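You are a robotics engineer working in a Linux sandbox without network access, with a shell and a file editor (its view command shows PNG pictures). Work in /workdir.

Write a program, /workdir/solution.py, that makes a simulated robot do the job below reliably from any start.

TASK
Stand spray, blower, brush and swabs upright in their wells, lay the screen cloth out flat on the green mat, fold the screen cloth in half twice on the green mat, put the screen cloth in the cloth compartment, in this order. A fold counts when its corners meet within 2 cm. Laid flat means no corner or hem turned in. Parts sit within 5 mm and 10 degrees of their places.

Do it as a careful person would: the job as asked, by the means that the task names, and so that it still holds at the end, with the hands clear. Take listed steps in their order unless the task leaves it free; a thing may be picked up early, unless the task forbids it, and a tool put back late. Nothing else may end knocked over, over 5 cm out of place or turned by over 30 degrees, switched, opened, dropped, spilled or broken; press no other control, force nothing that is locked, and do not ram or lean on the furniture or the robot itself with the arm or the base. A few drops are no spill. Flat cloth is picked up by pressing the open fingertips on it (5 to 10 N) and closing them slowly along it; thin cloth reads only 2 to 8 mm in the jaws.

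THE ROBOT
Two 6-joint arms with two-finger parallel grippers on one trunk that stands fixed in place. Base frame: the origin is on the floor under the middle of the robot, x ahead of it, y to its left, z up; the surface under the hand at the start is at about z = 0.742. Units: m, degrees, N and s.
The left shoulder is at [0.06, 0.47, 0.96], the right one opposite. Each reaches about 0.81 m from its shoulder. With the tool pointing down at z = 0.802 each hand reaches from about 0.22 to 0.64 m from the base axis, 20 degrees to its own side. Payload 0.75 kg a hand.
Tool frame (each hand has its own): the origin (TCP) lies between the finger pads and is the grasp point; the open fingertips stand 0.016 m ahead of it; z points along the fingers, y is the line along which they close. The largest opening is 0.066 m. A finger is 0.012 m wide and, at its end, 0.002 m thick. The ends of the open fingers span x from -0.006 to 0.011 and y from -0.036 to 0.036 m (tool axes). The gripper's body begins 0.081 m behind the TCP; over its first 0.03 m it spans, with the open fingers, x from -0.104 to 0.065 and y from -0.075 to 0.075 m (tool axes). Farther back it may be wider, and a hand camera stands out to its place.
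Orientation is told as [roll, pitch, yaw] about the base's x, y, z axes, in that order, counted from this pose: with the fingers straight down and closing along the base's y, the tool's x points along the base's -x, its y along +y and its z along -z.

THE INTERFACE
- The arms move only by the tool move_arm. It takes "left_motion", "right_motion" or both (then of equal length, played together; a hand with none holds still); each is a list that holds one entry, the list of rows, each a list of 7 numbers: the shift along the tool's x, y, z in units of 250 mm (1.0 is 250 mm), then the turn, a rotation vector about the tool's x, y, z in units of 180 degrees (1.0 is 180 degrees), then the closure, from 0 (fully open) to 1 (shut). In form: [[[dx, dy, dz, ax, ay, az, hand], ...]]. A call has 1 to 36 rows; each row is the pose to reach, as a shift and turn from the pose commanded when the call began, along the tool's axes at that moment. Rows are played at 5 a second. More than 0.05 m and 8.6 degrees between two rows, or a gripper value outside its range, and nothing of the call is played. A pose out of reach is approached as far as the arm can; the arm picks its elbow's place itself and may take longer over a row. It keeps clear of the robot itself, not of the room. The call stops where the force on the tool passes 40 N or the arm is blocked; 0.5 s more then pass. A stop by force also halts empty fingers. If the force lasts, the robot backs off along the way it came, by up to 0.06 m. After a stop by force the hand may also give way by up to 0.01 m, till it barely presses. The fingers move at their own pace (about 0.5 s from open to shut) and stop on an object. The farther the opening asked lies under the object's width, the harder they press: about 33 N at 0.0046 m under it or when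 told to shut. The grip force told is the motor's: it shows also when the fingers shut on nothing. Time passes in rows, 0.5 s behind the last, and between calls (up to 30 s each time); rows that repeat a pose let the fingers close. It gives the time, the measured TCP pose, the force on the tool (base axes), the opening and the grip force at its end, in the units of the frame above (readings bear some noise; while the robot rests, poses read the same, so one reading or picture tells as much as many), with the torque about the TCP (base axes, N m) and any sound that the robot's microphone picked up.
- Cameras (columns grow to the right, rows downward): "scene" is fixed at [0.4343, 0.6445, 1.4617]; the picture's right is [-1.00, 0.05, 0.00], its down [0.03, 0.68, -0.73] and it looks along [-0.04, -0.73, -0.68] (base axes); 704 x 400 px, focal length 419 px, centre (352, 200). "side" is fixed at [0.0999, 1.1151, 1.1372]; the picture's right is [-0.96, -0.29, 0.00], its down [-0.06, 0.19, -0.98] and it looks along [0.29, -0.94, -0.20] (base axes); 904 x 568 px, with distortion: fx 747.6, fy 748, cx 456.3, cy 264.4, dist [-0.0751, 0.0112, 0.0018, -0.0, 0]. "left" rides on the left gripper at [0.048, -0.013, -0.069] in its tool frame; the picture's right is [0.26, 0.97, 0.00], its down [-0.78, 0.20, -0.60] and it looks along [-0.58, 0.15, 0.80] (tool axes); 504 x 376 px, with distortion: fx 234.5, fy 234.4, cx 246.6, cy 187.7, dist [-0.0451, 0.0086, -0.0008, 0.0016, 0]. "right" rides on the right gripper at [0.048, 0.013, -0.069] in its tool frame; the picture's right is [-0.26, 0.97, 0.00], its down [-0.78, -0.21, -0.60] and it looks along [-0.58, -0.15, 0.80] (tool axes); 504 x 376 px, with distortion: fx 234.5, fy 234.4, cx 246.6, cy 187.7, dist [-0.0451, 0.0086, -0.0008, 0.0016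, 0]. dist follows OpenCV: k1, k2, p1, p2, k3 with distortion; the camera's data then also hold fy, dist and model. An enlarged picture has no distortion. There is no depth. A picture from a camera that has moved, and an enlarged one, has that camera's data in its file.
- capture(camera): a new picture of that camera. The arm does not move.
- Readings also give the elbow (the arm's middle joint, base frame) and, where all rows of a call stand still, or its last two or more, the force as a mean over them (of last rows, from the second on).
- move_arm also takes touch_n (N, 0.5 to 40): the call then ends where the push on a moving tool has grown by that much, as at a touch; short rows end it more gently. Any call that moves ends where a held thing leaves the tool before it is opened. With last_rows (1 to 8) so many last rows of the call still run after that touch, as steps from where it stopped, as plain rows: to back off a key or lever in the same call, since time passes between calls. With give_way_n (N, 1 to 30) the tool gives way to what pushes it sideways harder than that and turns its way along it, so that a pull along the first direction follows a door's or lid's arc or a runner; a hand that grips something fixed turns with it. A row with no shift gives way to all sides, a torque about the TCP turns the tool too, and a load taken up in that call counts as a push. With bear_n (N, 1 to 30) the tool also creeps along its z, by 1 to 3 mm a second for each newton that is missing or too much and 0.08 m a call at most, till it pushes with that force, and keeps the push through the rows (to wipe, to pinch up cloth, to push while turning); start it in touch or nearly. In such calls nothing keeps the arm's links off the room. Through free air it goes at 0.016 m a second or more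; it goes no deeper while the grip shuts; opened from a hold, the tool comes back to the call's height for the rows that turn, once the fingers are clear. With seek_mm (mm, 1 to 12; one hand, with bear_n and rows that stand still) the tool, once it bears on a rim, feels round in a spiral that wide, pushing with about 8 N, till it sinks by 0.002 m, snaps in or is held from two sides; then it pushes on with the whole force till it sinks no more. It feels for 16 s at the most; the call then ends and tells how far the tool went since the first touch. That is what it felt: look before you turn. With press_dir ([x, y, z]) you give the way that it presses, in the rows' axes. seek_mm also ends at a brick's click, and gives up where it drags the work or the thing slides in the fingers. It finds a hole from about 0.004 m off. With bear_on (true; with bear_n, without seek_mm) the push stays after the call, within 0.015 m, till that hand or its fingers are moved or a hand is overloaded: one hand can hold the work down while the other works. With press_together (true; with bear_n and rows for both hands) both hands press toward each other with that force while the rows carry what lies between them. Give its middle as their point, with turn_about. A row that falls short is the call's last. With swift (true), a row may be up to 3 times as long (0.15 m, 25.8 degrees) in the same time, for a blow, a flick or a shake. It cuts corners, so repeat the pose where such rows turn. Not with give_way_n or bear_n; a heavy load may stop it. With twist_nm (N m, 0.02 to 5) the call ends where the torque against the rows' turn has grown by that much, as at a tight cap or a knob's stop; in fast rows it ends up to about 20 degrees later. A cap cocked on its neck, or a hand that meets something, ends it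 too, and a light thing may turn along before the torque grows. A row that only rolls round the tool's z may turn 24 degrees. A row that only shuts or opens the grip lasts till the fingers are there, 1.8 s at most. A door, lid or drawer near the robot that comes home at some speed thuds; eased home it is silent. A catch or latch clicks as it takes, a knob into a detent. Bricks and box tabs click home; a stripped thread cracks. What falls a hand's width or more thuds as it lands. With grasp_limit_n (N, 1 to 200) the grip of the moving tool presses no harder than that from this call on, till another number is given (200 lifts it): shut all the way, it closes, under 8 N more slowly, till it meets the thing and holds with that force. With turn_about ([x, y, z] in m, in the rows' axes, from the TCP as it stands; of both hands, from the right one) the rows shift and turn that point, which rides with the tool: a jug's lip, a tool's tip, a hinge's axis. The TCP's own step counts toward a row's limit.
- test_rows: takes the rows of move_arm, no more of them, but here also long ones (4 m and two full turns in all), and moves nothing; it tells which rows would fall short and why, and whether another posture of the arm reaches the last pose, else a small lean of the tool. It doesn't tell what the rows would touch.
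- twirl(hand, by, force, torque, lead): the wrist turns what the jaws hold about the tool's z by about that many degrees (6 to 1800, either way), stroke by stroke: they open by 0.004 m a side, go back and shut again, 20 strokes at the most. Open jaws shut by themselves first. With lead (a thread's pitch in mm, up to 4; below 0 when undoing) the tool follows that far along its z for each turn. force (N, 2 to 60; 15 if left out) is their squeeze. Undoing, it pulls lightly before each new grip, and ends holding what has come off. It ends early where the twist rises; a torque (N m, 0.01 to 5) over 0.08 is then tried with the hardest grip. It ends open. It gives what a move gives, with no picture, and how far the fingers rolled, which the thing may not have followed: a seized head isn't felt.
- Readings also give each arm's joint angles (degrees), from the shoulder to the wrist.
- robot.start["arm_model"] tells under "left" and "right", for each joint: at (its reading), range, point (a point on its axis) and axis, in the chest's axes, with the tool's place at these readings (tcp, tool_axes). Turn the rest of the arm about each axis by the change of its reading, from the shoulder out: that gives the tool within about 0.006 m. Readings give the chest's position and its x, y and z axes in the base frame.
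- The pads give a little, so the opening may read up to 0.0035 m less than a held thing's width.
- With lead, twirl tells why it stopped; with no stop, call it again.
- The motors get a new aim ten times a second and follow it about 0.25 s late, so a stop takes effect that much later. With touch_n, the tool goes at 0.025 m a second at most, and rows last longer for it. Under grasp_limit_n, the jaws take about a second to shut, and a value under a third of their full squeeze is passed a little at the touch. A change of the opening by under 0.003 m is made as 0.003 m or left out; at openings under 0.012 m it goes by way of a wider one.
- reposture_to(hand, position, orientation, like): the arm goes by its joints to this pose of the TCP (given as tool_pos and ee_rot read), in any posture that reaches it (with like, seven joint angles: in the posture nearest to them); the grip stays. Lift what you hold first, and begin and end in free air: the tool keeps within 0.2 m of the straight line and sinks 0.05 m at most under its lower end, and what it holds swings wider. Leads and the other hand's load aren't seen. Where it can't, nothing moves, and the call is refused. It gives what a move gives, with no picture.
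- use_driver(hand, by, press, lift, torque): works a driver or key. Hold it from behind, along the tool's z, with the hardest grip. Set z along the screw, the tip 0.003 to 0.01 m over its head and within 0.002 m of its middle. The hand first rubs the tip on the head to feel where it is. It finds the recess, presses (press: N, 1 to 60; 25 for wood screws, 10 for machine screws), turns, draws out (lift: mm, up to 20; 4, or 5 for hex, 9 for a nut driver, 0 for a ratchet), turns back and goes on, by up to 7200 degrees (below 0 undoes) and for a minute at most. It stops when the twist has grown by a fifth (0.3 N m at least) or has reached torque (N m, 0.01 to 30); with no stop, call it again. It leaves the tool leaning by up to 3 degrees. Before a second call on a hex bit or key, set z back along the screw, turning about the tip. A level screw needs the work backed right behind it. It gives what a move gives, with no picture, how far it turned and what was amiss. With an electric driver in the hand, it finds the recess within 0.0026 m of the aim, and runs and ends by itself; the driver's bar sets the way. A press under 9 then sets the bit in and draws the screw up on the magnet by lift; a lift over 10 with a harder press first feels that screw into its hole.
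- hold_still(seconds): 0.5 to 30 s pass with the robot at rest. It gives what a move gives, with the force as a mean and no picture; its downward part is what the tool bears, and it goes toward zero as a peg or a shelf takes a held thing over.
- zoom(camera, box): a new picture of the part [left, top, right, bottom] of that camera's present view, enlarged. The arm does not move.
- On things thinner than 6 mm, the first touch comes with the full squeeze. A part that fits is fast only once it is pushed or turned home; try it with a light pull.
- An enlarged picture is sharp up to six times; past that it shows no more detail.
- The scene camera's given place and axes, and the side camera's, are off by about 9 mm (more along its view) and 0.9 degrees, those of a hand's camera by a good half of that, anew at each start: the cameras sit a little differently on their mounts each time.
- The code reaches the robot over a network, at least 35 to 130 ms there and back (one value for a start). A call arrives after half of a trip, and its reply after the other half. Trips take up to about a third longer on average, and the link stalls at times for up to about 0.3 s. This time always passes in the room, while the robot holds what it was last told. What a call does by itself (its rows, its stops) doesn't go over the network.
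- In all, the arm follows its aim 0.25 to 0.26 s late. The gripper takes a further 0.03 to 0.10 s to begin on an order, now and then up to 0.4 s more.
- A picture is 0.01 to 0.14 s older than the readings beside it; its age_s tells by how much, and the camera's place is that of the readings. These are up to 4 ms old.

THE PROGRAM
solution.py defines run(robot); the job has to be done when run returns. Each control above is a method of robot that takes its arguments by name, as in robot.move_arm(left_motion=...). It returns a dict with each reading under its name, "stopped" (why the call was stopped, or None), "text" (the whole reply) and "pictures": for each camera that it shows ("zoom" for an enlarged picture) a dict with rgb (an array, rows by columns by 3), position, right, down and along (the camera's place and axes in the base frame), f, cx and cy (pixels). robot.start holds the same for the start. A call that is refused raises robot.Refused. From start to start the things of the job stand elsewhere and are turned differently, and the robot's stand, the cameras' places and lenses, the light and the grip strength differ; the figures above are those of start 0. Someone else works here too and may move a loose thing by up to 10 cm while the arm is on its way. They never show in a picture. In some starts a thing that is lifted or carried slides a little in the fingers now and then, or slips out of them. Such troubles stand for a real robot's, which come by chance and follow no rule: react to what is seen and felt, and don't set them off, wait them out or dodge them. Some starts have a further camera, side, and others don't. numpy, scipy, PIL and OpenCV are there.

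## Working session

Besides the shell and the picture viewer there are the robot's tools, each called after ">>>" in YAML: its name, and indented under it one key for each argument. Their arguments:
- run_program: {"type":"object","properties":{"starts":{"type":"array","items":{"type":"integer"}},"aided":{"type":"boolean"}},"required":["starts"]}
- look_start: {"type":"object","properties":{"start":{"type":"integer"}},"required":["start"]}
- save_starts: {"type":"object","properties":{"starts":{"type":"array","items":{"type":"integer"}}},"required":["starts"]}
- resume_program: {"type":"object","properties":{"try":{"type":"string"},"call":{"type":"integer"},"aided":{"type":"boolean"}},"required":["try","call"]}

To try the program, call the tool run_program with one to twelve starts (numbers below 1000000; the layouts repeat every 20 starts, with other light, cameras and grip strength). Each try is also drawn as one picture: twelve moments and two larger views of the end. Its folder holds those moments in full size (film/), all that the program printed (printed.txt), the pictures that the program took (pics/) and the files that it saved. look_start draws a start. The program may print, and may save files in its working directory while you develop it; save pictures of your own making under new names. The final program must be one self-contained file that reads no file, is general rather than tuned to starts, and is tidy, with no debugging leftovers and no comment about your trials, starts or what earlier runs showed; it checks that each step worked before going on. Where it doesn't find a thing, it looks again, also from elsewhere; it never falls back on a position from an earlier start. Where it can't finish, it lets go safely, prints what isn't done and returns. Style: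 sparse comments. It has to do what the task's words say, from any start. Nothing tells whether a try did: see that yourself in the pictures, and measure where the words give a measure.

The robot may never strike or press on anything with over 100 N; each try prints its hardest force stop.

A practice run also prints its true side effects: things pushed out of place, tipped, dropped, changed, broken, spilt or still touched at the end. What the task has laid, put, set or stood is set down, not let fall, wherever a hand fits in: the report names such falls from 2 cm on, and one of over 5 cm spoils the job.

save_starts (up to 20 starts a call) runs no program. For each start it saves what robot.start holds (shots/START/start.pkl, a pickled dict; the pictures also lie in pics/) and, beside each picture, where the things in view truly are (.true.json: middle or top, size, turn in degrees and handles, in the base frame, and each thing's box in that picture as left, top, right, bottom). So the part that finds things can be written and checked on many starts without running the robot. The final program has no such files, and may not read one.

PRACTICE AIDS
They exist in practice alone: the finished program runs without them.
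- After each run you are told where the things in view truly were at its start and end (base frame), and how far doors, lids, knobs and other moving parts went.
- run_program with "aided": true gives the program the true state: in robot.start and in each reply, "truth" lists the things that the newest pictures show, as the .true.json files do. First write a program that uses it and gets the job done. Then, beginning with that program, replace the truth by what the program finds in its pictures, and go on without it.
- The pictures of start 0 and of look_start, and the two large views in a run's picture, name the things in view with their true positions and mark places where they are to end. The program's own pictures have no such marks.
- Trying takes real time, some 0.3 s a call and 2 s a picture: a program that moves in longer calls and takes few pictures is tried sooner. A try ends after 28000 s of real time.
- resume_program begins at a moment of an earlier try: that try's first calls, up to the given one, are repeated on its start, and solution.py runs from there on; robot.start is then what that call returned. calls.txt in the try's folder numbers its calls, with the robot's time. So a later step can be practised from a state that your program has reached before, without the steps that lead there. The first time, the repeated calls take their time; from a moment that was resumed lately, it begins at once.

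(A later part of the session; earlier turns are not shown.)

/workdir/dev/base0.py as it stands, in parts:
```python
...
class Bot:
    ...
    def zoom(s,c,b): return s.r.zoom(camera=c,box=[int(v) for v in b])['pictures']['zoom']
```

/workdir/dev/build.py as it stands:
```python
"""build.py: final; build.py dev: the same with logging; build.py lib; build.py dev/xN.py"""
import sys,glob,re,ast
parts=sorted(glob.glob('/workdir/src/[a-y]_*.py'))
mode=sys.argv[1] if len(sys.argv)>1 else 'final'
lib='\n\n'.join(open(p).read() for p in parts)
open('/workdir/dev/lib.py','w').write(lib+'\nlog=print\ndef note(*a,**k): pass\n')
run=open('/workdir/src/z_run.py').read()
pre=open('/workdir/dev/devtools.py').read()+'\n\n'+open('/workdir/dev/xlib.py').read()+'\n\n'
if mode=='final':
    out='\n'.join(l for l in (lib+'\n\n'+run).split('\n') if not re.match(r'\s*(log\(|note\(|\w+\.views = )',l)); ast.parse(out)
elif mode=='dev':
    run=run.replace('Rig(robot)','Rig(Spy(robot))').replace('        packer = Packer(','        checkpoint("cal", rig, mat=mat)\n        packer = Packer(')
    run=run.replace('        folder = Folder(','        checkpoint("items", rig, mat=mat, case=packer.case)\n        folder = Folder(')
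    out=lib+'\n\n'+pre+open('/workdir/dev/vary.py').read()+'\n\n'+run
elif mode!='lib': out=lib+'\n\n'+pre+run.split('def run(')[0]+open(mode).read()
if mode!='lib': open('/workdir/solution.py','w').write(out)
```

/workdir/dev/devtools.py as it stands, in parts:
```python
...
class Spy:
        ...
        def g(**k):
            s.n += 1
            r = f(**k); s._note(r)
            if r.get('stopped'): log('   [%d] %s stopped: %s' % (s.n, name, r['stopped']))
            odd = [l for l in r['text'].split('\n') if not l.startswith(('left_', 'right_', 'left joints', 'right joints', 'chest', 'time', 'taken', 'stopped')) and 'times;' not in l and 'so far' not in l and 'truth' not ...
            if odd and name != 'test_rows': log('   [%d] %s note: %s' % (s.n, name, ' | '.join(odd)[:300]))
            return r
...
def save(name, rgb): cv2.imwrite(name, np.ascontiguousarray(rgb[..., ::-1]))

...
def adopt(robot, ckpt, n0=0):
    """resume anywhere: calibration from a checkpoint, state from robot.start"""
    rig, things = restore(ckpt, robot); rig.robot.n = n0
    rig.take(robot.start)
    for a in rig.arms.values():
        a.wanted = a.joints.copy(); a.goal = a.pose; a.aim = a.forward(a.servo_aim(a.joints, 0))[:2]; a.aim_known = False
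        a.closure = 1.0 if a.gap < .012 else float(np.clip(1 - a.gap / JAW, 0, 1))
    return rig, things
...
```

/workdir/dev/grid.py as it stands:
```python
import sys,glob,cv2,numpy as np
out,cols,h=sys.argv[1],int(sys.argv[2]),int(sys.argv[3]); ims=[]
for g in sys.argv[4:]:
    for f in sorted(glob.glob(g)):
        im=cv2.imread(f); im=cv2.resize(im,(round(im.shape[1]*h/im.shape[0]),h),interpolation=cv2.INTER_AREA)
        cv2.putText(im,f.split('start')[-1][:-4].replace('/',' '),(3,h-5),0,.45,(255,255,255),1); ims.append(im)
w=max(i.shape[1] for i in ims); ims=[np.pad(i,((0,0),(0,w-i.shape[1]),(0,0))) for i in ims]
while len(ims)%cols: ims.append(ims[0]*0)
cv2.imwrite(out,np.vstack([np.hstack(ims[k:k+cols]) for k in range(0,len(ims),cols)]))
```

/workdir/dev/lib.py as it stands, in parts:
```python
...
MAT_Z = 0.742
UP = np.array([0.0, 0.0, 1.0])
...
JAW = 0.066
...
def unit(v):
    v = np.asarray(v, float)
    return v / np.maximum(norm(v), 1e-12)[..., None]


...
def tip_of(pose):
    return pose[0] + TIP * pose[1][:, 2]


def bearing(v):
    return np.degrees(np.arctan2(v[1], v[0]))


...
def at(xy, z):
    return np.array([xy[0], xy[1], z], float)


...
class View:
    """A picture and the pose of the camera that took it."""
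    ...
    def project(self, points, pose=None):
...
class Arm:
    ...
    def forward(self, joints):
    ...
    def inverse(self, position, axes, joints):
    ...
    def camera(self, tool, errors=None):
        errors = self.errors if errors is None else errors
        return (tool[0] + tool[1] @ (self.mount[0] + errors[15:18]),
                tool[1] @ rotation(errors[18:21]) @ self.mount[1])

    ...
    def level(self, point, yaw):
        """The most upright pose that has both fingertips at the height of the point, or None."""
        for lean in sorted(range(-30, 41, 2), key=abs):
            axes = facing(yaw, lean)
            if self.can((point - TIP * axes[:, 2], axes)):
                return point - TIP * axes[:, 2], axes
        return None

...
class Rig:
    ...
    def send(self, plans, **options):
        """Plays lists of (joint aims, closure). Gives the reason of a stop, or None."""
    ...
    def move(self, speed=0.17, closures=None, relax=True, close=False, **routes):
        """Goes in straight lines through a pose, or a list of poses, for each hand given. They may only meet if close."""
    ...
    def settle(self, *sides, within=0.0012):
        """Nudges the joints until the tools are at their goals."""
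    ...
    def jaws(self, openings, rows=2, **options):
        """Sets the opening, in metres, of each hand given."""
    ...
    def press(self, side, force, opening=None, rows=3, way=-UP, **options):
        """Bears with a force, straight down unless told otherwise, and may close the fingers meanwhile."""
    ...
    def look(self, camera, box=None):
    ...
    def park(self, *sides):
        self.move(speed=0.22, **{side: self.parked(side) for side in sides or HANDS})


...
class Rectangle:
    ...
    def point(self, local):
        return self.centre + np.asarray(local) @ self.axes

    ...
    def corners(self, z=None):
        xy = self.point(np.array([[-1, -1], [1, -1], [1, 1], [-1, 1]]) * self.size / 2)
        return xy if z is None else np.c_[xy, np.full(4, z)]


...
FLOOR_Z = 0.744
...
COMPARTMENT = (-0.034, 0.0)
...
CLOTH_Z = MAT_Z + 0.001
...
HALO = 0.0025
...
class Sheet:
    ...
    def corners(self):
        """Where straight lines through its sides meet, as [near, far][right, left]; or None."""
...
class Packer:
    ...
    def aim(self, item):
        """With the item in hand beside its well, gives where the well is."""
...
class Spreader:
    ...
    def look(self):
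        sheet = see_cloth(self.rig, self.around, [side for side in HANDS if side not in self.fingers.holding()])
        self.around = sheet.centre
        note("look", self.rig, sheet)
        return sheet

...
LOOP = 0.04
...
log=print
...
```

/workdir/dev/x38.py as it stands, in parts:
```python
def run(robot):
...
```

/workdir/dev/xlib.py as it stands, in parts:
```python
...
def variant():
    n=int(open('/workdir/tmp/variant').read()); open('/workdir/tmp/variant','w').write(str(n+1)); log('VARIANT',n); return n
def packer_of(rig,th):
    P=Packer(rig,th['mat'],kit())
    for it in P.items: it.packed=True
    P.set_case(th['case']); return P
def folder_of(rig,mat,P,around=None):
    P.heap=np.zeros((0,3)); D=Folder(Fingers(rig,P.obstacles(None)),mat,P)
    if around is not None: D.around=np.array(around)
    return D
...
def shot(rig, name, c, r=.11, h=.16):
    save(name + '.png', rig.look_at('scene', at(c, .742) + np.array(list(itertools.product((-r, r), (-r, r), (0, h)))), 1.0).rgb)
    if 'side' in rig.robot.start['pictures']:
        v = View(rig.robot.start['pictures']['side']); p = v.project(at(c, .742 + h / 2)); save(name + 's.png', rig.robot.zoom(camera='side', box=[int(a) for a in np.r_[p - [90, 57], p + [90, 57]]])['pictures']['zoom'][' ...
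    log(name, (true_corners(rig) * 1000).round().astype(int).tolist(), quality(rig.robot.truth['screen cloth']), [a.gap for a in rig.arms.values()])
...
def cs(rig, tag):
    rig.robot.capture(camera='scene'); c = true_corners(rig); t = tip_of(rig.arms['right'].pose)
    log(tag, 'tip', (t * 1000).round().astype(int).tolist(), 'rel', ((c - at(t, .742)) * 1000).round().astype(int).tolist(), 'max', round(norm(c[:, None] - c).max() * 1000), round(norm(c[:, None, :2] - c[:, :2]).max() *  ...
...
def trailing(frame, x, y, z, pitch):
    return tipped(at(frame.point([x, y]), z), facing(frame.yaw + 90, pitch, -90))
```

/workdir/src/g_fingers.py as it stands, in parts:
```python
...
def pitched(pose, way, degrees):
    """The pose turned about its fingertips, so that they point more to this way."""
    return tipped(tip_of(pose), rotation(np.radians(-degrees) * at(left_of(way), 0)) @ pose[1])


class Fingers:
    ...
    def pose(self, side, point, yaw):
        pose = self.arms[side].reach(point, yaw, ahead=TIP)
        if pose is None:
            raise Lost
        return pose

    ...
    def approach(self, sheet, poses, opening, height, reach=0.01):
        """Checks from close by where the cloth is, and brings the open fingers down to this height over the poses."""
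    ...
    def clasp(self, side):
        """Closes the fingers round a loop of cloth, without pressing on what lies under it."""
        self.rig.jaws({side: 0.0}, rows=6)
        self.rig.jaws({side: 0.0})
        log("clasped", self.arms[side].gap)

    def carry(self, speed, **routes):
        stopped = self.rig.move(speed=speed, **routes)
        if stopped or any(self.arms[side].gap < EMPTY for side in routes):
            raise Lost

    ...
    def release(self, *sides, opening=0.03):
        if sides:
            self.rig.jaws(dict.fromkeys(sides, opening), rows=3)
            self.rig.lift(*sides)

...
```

View /workdir/tmp/g.png

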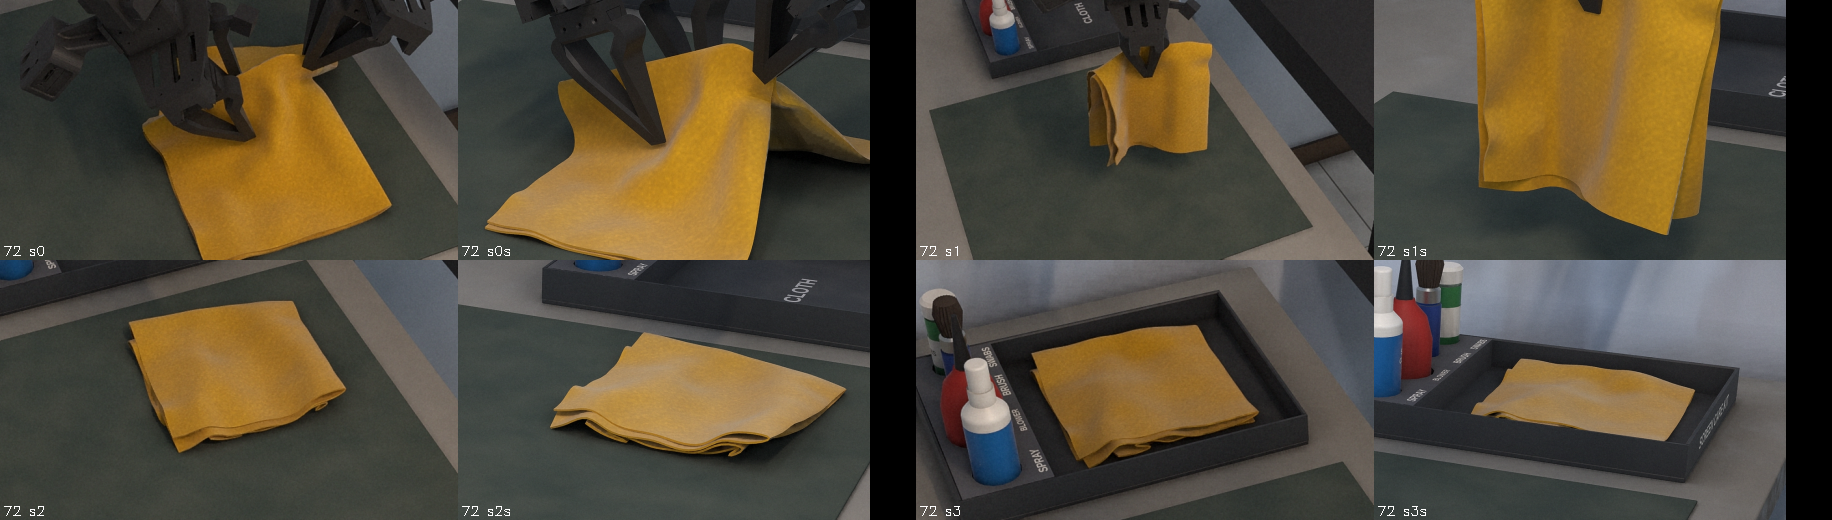

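```bash
cd /workdir; for r in 053 054 055 056 057 058; do echo == $r; cut -c1-210 runs/${r}_*/log.txt | head -24; done; cat dev/x28.py; cat dev/x29.py | head -30
```

```text
== 053
VARIANT 1
n01_look c 361 t 620.7 w 5 [[0.461, 0.057, 0.746], [0.463, -0.237, 0.743], [0.457, -0.241, 0.743], [0.458, 0.053, 0.744]] 0.53 STRIP [3, 4, 2]=5 [-6, -4, 0]=7 [0.0659, 0.0659] ('area 0.505', [0.148, 0.3])
shift [0. 0.] 0.83 67
pinched [('right', 0.0045)]
depth 0.026893734946567424 aside -0.0006181235371095127
s1 [[460, 52, 746], [452, -239, 752], [444, -243, 753], [457, 48, 744]] STRIP [3, 4, 2]=5 [-8, -4, 1]=9 [0.0659, 0.0045]
can [1, 1, 1, 1, 1, 1, 1] [ 0.019  0.029 -0.999]
s2 [[460, 52, 746], [449, -150, 847], [443, -152, 847], [457, 48, 744]]  [0.0659, 0.0045]
s3 [[460, 52, 746], [451, -60, 841], [445, -61, 840], [457, 49, 744]]  [0.0659, 0.0045]
s4 [[460, 52, 747], [457, 2, 756], [450, 0, 754], [457, 48, 744]] PACKET max 53 [[4, 26, 5], [1, -24, 14], [-6, -26, 12], [1, 22, 2]] top 51 [0.0659, 0.0045]
s5 [[460, 52, 746], [468, 65, 770], [463, 62, 772], [457, 48, 744]] PACKET max 32 [[-2, -5, 4], [6, 8, 28], [1, 5, 30], [-5, -9, 2]] top 51 [0.0659, 0.0403]
s6 [[461, 51, 745], [468, 78, 746], [463, 76, 747], [457, 48, 743]] PACKET max 32 [[-1, -12, 3], [6, 15, 4], [1, 13, 5], [-5, -15, 1]] top 14 [0.0659, 0.0403]
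== 054
VARIANT 0
n01_look c 361 t 620.7 w 5 [[0.461, 0.057, 0.746], [0.463, -0.237, 0.743], [0.457, -0.241, 0.743], [0.458, 0.053, 0.744]] 0.53 STRIP [3, 4, 2]=5 [-6, -4, 0]=7 [0.0659, 0.0659] ('area 0.505', [0.148, 0.3])
shift [0. 0.] 0.85 67
pinched [('right', 0.004)]
depth 0.026471290661450767 aside -0.0012802798151481144
s4 [[460, 51, 747], [458, -22, 756], [452, -24, 754], [457, 48, 744]]  [0.0659, 0.004]
[0.388 0.004 0.763] {'centre': [0.393, -0.027, 0.749]}
s5 [[460, 51, 747], [468, 29, 771], [461, 9, 776], [457, 48, 744]] PACKET max 51 [[-2, 17, 5], [7, -5, 29], [-1, -25, 34], [-5, 14, 2]] top 50 [0.0659, 0.0402]
s6 [[460, 51, 747], [466, 45, 755], [461, 43, 756], [457, 48, 744]] PACKET max 14 [[-1, 4, 5], [5, -2, 13], [0, -4, 14], [-4, 1, 2]] top 20 [0.0659, 0.0402]
== 055
VARIANT 1
n01_look c 361 t 620.7 w 6 [[0.461, 0.057, 0.746], [0.463, -0.237, 0.743], [0.457, -0.241, 0.743], [0.458, 0.053, 0.744]] 0.53 STRIP [3, 4, 2]=5 [-6, -4, 0]=7 [0.0659, 0.0659] ('area 0.505', [0.148, 0.3])
shift [0. 0.] 0.84 68
pinched [('right', 0.0042)]
depth 0.026438020165900942 aside -0.001121449220888987
s4 [[460, 52, 747], [457, -15, 760], [452, -15, 755], [457, 49, 744]] PACKET max 68 [[4, 34, 5], [1, -33, 18], [-5, -33, 13], [1, 31, 2]] top 57 [0.0659, 0.0042]
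[0.387 0.016 0.761] {'centre': [0.393, -0.023, 0.749]}
s5 [[460, 52, 747], [465, 44, 763], [460, 42, 763], [457, 49, 744]] PACKET max 21 [[-1, 5, 5], [5, -3, 21], [-1, -5, 21], [-4, 2, 2]] top 25 [0.0659, 0.0402]
s6 [[460, 52, 747], [467, 47, 755], [461, 45, 755], [457, 49, 744]] PACKET max 15 [[-1, 4, 5], [6, -1, 13], [0, -3, 13], [-4, 1, 2]] top 20 [0.0659, 0.0402]
== 056
VARIANT 2
n01_look c 361 t 620.7 w 7 [[0.461, 0.057, 0.746], [0.463, -0.237, 0.743], [0.457, -0.241, 0.743], [0.458, 0.053, 0.744]] 0.53 STRIP [3, 4, 2]=5 [-6, -4, 0]=7 [0.0659, 0.0659] ('area 0.505', [0.148, 0.3])
shift [0. 0.] 0.84 68
pinched [('right', 0.0045)]
depth 0.025944675536761608 aside -0.0010684467245482068
s4 [[460, 51, 747], [457, -10, 758], [451, -10, 753], [457, 48, 744]] PACKET max 62 [[4, 31, 5], [1, -30, 16], [-5, -30, 11], [1, 28, 2]] top 49 [0.0659, 0.0046]
[0.388 0.019 0.759] {'centre': [0.392, -0.022, 0.748]}
s5 [[460, 51, 747], [465, 37, 770], [459, 34, 771], [457, 48, 744]] PACKET max 30 [[0, 8, 5], [5, -5, 28], [-1, -8, 29], [-3, 6, 2]] top 44 [0.0659, 0.0221]
s6 [[460, 51, 747], [466, 49, 754], [460, 47, 754], [457, 48, 744]] PACKET max 13 [[-1, 2, 5], [5, 0, 12], [-1, -2, 12], [-4, -1, 2]] top 20 [0.0659, 0.0221]
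== 057
VARIANT 3
n01_look c 361 t 620.7 w 11 [[0.461, 0.057, 0.746], [0.463, -0.237, 0.743], [0.457, -0.241, 0.743], [0.458, 0.053, 0.744]] 0.53 STRIP [3, 4, 2]=5 [-6, -4, 0]=7 [0.0659, 0.0659] ('area 0.505', [0.148, 0.3])
shift [0. 0.] 0.84 68
pinched [('right', 0.0027)]
depth 0.023445996860337357 aside -0.0006928336389524316
s4 [[461, 51, 747], [454, 33, 769], [448, 10, 770], [458, 49, 744]] PACKET max 48 [[6, 15, 5], [-1, -3, 27], [-7, -26, 28], [3, 13, 2]] top 40 [0.0659, 0.0027]
[0.387 0.014 0.764] {'centre': [0.392, -0.026, 0.751]}
s5 [[461, 51, 747], [451, 43, 755], [446, 30, 758], [458, 49, 744]] PACKET max 28 [[7, 8, 5], [-3, 0, 13], [-8, -13, 16], [4, 6, 2]] top 29 [0.0659, 0.0397]
s6 [[461, 51, 746], [451, 44, 752], [445, 32, 755], [458, 49, 744]] PACKET max 26 [[7, 7, 4], [-3, 0, 10], [-9, -12, 13], [4, 5, 2]] top 28 [0.0659, 0.0397]
== 058
n01_look c 388 t 662.7 w 70 [[0.46, 0.051, 0.747], [0.466, 0.049, 0.754], [0.46, 0.047, 0.754], [0.457, 0.048, 0.744]] 0.26 PACKET max 13 [[-1, 2, 5], [5, 0, 12], [-1, -2, 12], [-4, -1, 2]] top 20 [0.0659, 0.06
misfit 0.147 0.147 [0.008 0.005] 0.0
True
items [(0.3, array([ 0.508, -0.381,  0.744])), (0.9, array([ 0.517, -0.432,  0.744])), (0.76, array([ 0.518, -0.484,  0.744])), (0.62, array([ 0.517, -0.529,  0.744]))]
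case [ 0.416 -0.45 ] 0.04202390831721914 0.768 0.6817484523456161
shift [ 0.    -0.001] 0.83 67
pinched [('right', 0.0083)]
stow [ 0.385 -0.092] 0.033886278340443284 0.0083
s1 [[451, -362, 749], [456, -363, 756], [458, -374, 755], [448, -365, 747]] PACKET max 15 [[-2, 4, 7], [3, 3, 14], [5, -8, 13], [-5, 1, 5]] top 43 [0.0659, 0.0083]
[ 0.383 -0.476  0.769]
n02_stowed c 408 t 695.4 w 138 [[0.451, -0.362, 0.749], [0.456, -0.364, 0.756], [0.458, -0.375, 0.755], [0.448, -0.365, 0.747]] 0.27 PACKET max 16 [[-2, 5, 7], [3, 3, 14], [5, -9, 13], [-5, 2, 5]] top 24 [0.065
off [-0.002  0.016] 1.8718471415637623 (np.float64(0.03902936792593657), np.float64(0.029447312416764817))
s2 [[451, -362, 749], [456, -364, 756], [458, -375, 755], [448, -365, 747]] PACKET max 16 [[-2, 5, 7], [3, 3, 14], [5, -9, 13], [-5, 2, 5]] top 24 [0.0659, 0.0659]
def run(robot):
  try:
    rig, th = adopt(robot, '/workdir/runs/039_start32/items.ckpt', 355); mat = th['mat']; P = packer_of(rig, th)
    D = folder_of(rig, mat, P, (.39, -.1)); F = D.fingers; arms = rig.arms; R = arms['right']
    op, short, flat, h, wide = [(.036, .027, .9, .022, .04), (.036, .015, .7, .018, .04), (.036, .012, .7, .018, .022), (.032, .02, .8, .022, .04)][variant()]
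    strip = D.look(); start, end = strip.corners().mean(0); way = unit(end - start)
    start, end = start + HALO * way, end - HALO * way
    rig.park('left')
    mid = (start + end) / 2
    yaw = F.scoop(strip, start, way, [(at(mid, .86), 0), (at(end, .77), 0)], op)
    tip = F.tip('right')[:2]; depth = (tip - start) @ way; log('depth', depth, 'aside', (tip - start) @ left_of(way))
    radius = norm(end - start) / 2 - depth - short / 2
    def key(angle):
        a = np.radians(angle)
        return F.pose('right', at(tip + way * radius * (1 - np.cos(a)), MAT_Z + h + (flat * radius - h) * np.sin(a)), yaw)
    ks = [key(a) for a in (25, 50, 75, 100, 125, 150, 180)]
    F.carry(.1, right=ks); shot(rig, 's4', mid + .08 * way, .1, .05); log(F.tip('right'), {k: v for k, v in rig.robot.truth['screen cloth'].items() if k in ('centre', 'size', 'middle')})
    rig.jaws({'right': wide}, rows=3); shot(rig, 's5', mid + .08 * way, .1, .05)
    g = R.goal
    rig.move(speed=.08, right=[(g[0] + at(way, 0) * .03 + .012 * UP, g[1]), (g[0] + at(way, 0) * .06 + .08 * UP, g[1])]); rig.park('right')
    shot(rig, 's6', mid + .075 * way, .09, .02)
  except Exception: log(traceback.format_exc())
def run(robot):
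  try:
    rig, th = adopt(robot, '/workdir/runs/039_start32/items.ckpt', 382); mat = th['mat']; P = packer_of(rig, th)
    D = folder_of(rig, mat, P, (.39, -.02)); F = D.fingers
    D.folds = 2; sheet = D.look(); log(D.lies_as(sheet, HALF, HALF, .03))
    rel = F.release
    def release(*a, **k):
        shot(rig, 's1', (.386, -.45), .11, .05); log(F.tip('right')); rel(*a, **k)
    F.release = release
    D.stow(sheet); rig.park(); shot(rig, 's2', (.386, -.45), .11, .03)
  except Exception: log(traceback.format_exc())
```

```bash
cd /workdir; python3 - <<'E'
import glob,re,subprocess
fs=[]
for s in (60,64,65,66,69,71):
    d='runs/063_start%d/'%s; r=sorted(glob.glob(d+'n*_over.png'))[0]; n=int(re.search(r'/n(\d+)_',r)[1])
    fs+=[f for k in (-1,0,2) for f in glob.glob(d+'n%02d_*.png'%(n+k))]
subprocess.run(['python3','dev/grid.py','tmp/g.png','3','270']+fs)
E
```

```text
(no output)
```

View /workdir/tmp/g.png

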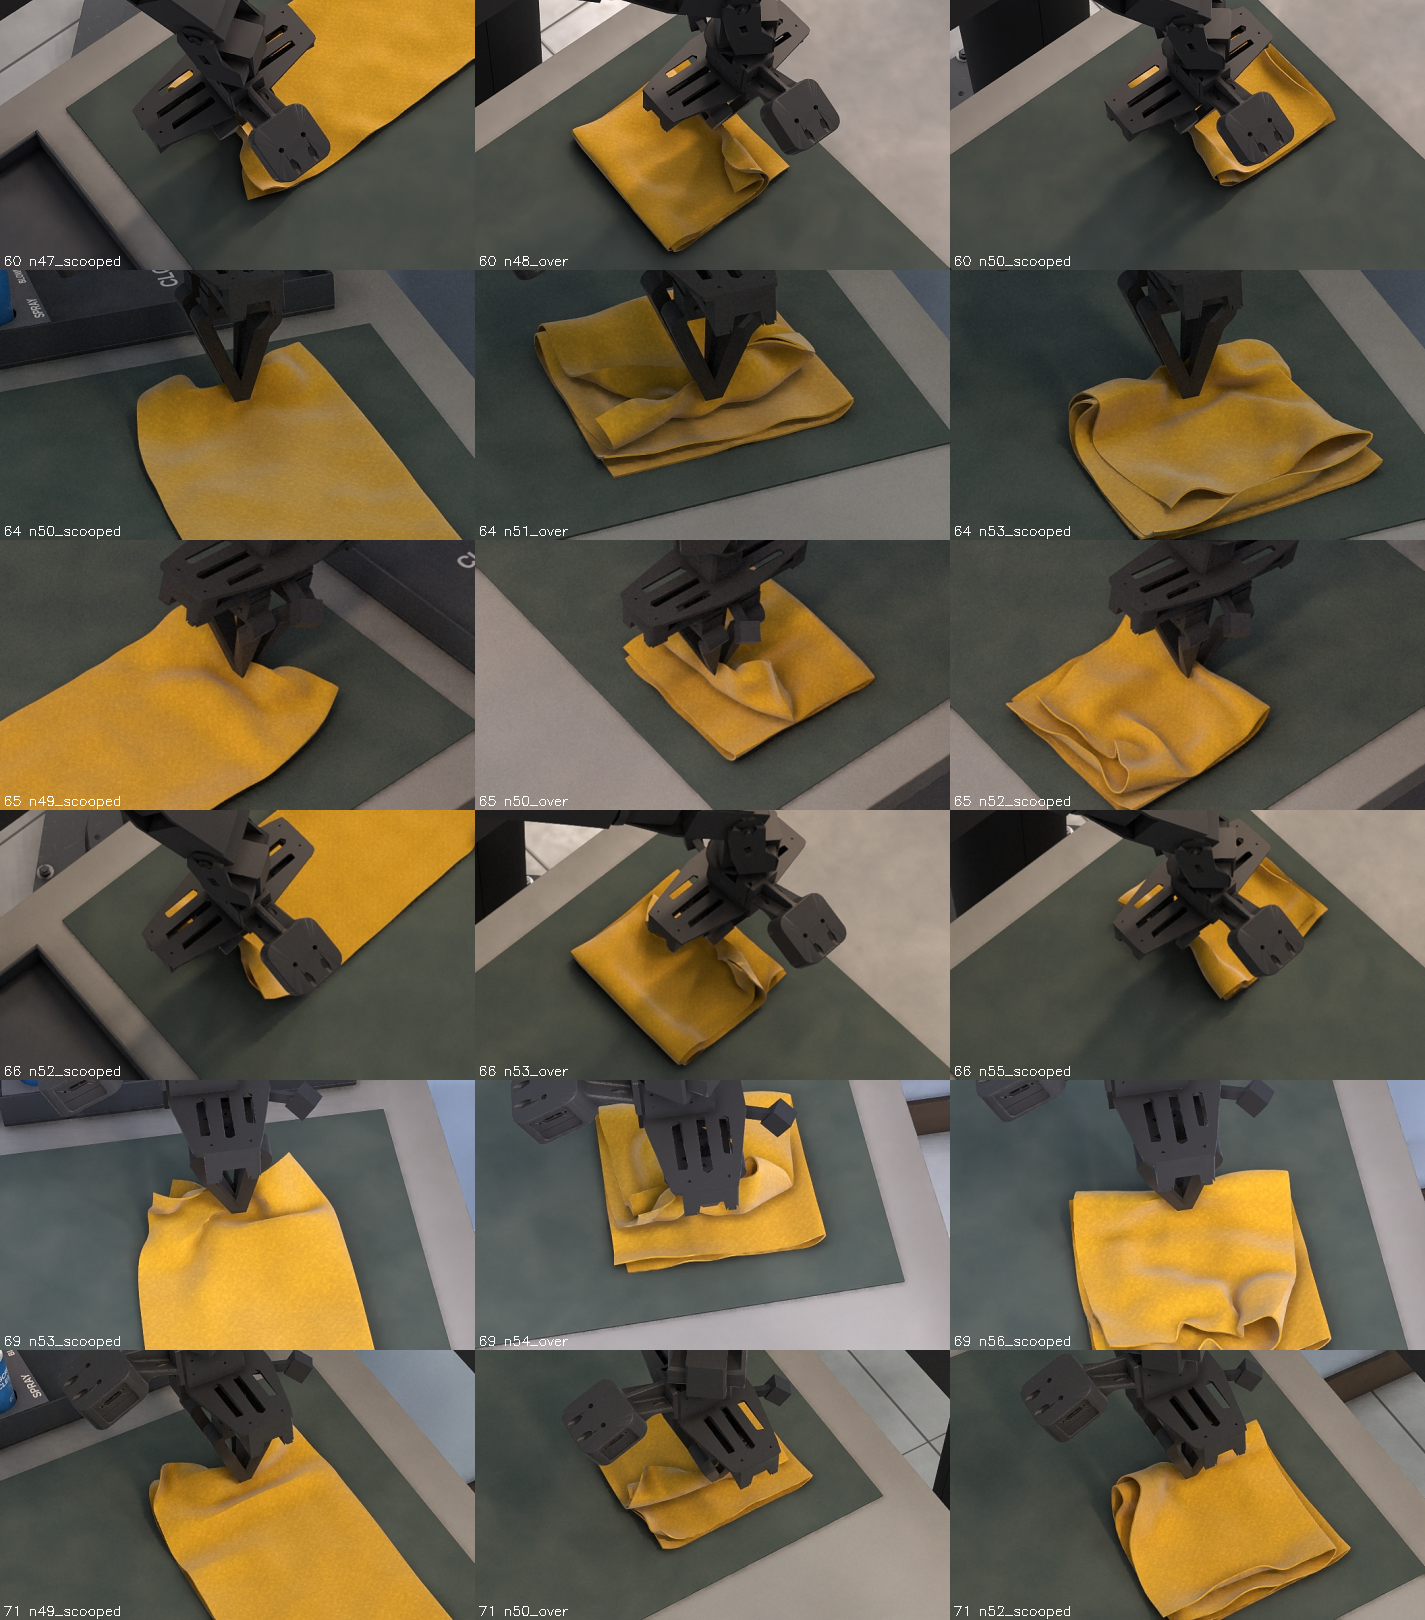

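```bash
cd /workdir
sed -n '/def brush_off/,/def put_down/p' bak/src_1740/g_fingers.py
cat >> dev/xlib.py <<'E'
def eye(rig, name):
    v = View(rig.robot.start['pictures']['right']); a = rig.arms['right']; p = v.project(tip_of(a.pose), a.camera(a.pose))
    save(name + '.png', rig.robot.zoom(camera='right', box=[int(x) for x in np.r_[np.clip(p - [170, 127], 0, None), np.clip(p + [170, 127], None, [504, 376])]])['pictures']['zoom']['rgb'])
def sweep(rig, way, shift, to, force=7, rows=8):
    a = rig.arms['right']; position, axes = a.aim; c0 = a.closure; c1 = 1 - to / JAW
    plan = [(a.inverse(position + at(way, 0) * shift * k / rows, axes, a.wanted), c0 + (c1 - c0) * k / rows) for k in range(1, rows + 1)]
    r = rig.send({'right': plan}, bear_n=force, press_dir=(-UP @ axes).tolist())
    if r: rig.press('right', force, to, rows=2)
    a.aim = (at(a.aim[0], a.forward(a.joints)[0][2]), a.aim[1]); a.goal, a.wanted, a.aim_known = a.pose, a.joints, False
def end_pose(D, edge, way, op, out, tilt):
    return pitched(D.rig.arms['right'].level(at(edge + way * (op / 2 - out), CLOTH_Z), bearing(way) - 90), way, tilt)
def flip(D, tip, stop, yaw, h=.018, rise=.062):
    F = D.fingers; way = unit(stop - tip)
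    F.carry(.1, right=[F.pose('right', at(tip + (stop - tip) * (1 - np.cos(a)) / 2, MAT_Z + h + rise * np.sin(a)), yaw) for a in np.radians([25, 50, 75, 100, 125, 150, 180])])
def brush(rig, way, wide=.022):
    rig.jaws({'right': wide}, rows=3); g = rig.arms['right'].goal
    rig.move(speed=.08, right=[(g[0] + at(way, 0) * .03 + .012 * UP, g[1]), (g[0] + at(way, 0) * .06 + .08 * UP, g[1])])
def low_stow(D, case):
    F, rig = D.fingers, D.rig; arm = rig.arms['right']
    packet = D.look(); start, end = packet.corners().mean(0); way = unit(end - start); yaw = bearing(way) - 90
    F.approach(packet, {"right": F.pose("right", at(start + 0.012 * way, MAT_Z), yaw)}, LOOP, 0.006); rig.settle('right'); F.clasp('right')
    tip = F.tip('right')[:2]; ell = (end - tip) @ way; log('ell', ell); cs(rig, 'grabbed')
    F.carry(.06, right=F.pose('right', at(tip - .005 * way, MAT_Z + .025), yaw)); x = COMPARTMENT[0] + .003
    F.carry(.08, right=[trailing(case, x, y, FLOOR_Z + h, p) for y, h, p in ((.21, .035, 20), (.15, .05, 20), (.09, .052, 20), (.03, .04, 20), (.074 - ell, .03, 10), (.074 - ell, .018, 10))])
    F.release('right', opening=.035); cs(rig, 'released'); shot(rig, 's9', case.point(COMPARTMENT), .1, .04)
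E
cat > dev/x39.py <<'E'
def run(robot):
  try:
    rig, th = adopt(robot, '/workdir/runs/078_start72/items.ckpt', 371); mat = th['mat']; P = packer_of(rig, th)
    D = folder_of(rig, mat, P, (.40, -.09)); F = D.fingers; arm = rig.arms['right']; case = P.case; v = variant()
    strip = D.look(); rig.park('left'); start, end = strip.corners().mean(0); way = unit(end - start); start, end = start + HALO * way, end - HALO * way; yaw = bearing(way) - 90
    op = .036
    F.approach(strip, {'right': end_pose(D, start, way, op, .006, 3)}, op, .002); rig.press('right', 7, bear_on=True); eye(rig, 'e0')
    sweep(rig, way, op / 4, op / 2, rows=4); eye(rig, 'e1'); sweep(rig, way, op / 4, 0, rows=4); eye(rig, 'e2'); cs(rig, 'scooped')
    tip = F.tip('right')[:2]; log('depth', (tip - start) @ way); shot(rig, 's1', tip, .09, .03)
    flip(D, tip, tip + way * ((start + end - 2 * tip) @ way - .012), yaw); cs(rig, 'over'); eye(rig, 'e3'); shot(rig, 's2', end - .06 * way, .1, .04)
    brush(rig, way); cs(rig, 'free'); rig.park('right'); shot(rig, 's3', end - .07 * way, .1, .03)
    D.around = end - .07 * way; low_stow(D, case)
  except Exception: log(traceback.format_exc())
E
echo 0 > tmp/variant; python3 dev/build.py dev/x39.py
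```

```text
    def brush_off(self, ways, opening=0.03):
        """Lets go of hems that were carried over, and leaves along these ways so that they are pushed open."""
        self.rig.jaws(dict.fromkeys(ways, opening), rows=3)
        ends = {}
        for side, way in ways.items():
            arm = self.arms[side]
            poses = (arm.reach(tip_of(arm.goal) + at(way * far, 0.003), arm.yaw(arm.goal), ahead=TIP) for far in (0.042, 0.03, 0.02))
            ends[side] = next(filter(None, poses), arm.goal)
        self.rig.move(speed=0.07, relax=False, **ends)
        self.rig.lift(*ways)

    def put_down(self):
```

>>> resume_program:
  try: "078_start72"
  call: 371
  aided: true

```text
start 72: the program ran to its end; ended at 759 s after 50 calls; force stops 0; side effects: none; picture: runs/080_start72/film.png
truly, at the start (base frame, m): spray bottle middle [0.671, 0.18, 0.799], turned -5.0 degrees; air blower middle [0.531, 0.235, 0.802], turned -98.0 degrees; dust brush middle [0.54, 0.17, 0.795], turned -102.0 degrees; swab tube middle [0.41, 0.357, 0.784], turned 119.0 degrees; screen cloth middle [0.33, 0.152, 0.759], its own corners [[0.305, 0.256, 0.741], [0.335, 0.163, 0.741], [0.421, 0.034, 0.743], [0.272, 0.184, 0.772]], 20% lying open; green mat top [0.46, -0.12, 0.742], turned 90.0 degrees; cloth compartment top [0.386, -0.455, 0.744], turned -90.0 degrees; network plug middle [0.512, 0.421, 0.747], turned -90.0 degrees; network lead middle [0.376, 0.45, 0.743]; network plug middle [0.512, 0.479, 0.747], turned -90.0 degrees; kit case middle [0.42, -0.455, 0.754], turned -90.0 degrees
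truly, at the end (base frame, m): spray bottle middle [0.521, -0.38, 0.803], turned -46.0 degrees; air blower middle [0.522, -0.437, 0.806], turned -113.0 degrees; dust brush middle [0.52, -0.489, 0.799], turned -127.0 degrees; swab tube middle [0.52, -0.533, 0.788], turned 78.0 degrees; screen cloth middle [0.384, -0.445, 0.749], its own corners [[0.457, -0.404, 0.761], [0.448, -0.367, 0.747], [0.449, -0.368, 0.746], [0.446, -0.367, 0.745]], 28% lying open; green mat top [0.46, -0.12, 0.742], turned 90.0 degrees; cloth compartment top [0.386, -0.455, 0.744], turned -90.0 degrees; kit case middle [0.42, -0.455, 0.754], turned -90.0 degrees
```

```bash
cd /workdir; d=$(ls -d runs/080*); cut -c1-200 $d/log.txt; python3 dev/grid.py tmp/g.png 4 260 "$d/e*.png" "$d/s*.png"
```

```text
VARIANT 0
n01_look c 377 t 703.1 w 6 [[0.429, -0.244, 0.743], [0.431, -0.233, 0.761], [0.512, 0.038, 0.744], [0.507, 0.042, 0.743]] 0.51 STRIP [5, -4, 1]=6 [2, 11, 18]=21 [0.066, 0.0657] ('area 0.494', [0.148, 
shift [0. 0.] 0.83 72
scooped tip [371, -197, 743] rel [[47, -44, 1], [57, -18, 31], [138, 227, 2], [133, 231, 1]] max 288 288 top 31 0.0078
depth 0.026877611763173076
s1 [[418, -241, 743], [428, -215, 773], [509, 30, 744], [504, 34, 743]] STRIP [5, -4, 1]=6 [10, 26, 30]=40 [0.066, 0.0078]
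over tip [430, 22, 758] rel [[53, -41, 21], [63, -8, 41], [79, 8, 2], [74, 12, 1]] max 60 57 top 58 0.0075
s2 [[483, -19, 763], [493, 14, 783], [509, 30, 744], [504, 34, 743]] PACKET max 60 [[-14, -34, 21], [-4, -1, 41], [12, 15, 2], [7, 19, 1]] top 58 [0.066, 0.0075]
free tip [424, 45, 845] rel [[79, -20, 22], [84, -12, 2], [85, -14, 1], [80, -11, 1]] max 23 9 top 22 0.0216
s3 [[503, 25, 764], [508, 33, 744], [509, 31, 743], [504, 34, 743]] PACKET max 22 [[-3, -6, 22], [2, 2, 2], [3, 0, 1], [-2, 3, 1]] top 22 [0.066, 0.0216]
n02_look c 407 t 736.3 w 70 [[0.503, 0.025, 0.764], [0.508, 0.033, 0.744], [0.509, 0.031, 0.743], [0.504, 0.034, 0.743]] 0.27 PACKET max 22 [[-3, -6, 22], [2, 2, 2], [3, 0, 1], [-2, 3, 1]] top 22 [0.0
shift [ 0.001 -0.001] 0.86 67
clasped 0.0021
ell 0.13575690593801545
grabbed tip [404, -78, 745] rel [[99, 89, 19], [104, 111, 2], [105, 109, 1], [100, 112, 1]] max 29 23 top 35 0.0021
released tip [384, -517, 855] rel [[73, 113, 19], [64, 150, 5], [65, 149, 4], [62, 150, 3]] max 42 39 top 35 0.0351
s9 [[457, -404, 761], [448, -367, 747], [449, -368, 746], [446, -367, 745]] PACKET max 41 [[7, -28, 19], [-2, 10, 5], [-1, 9, 4], [-4, 10, 3]] top 35 [0.066, 0.0351]
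```

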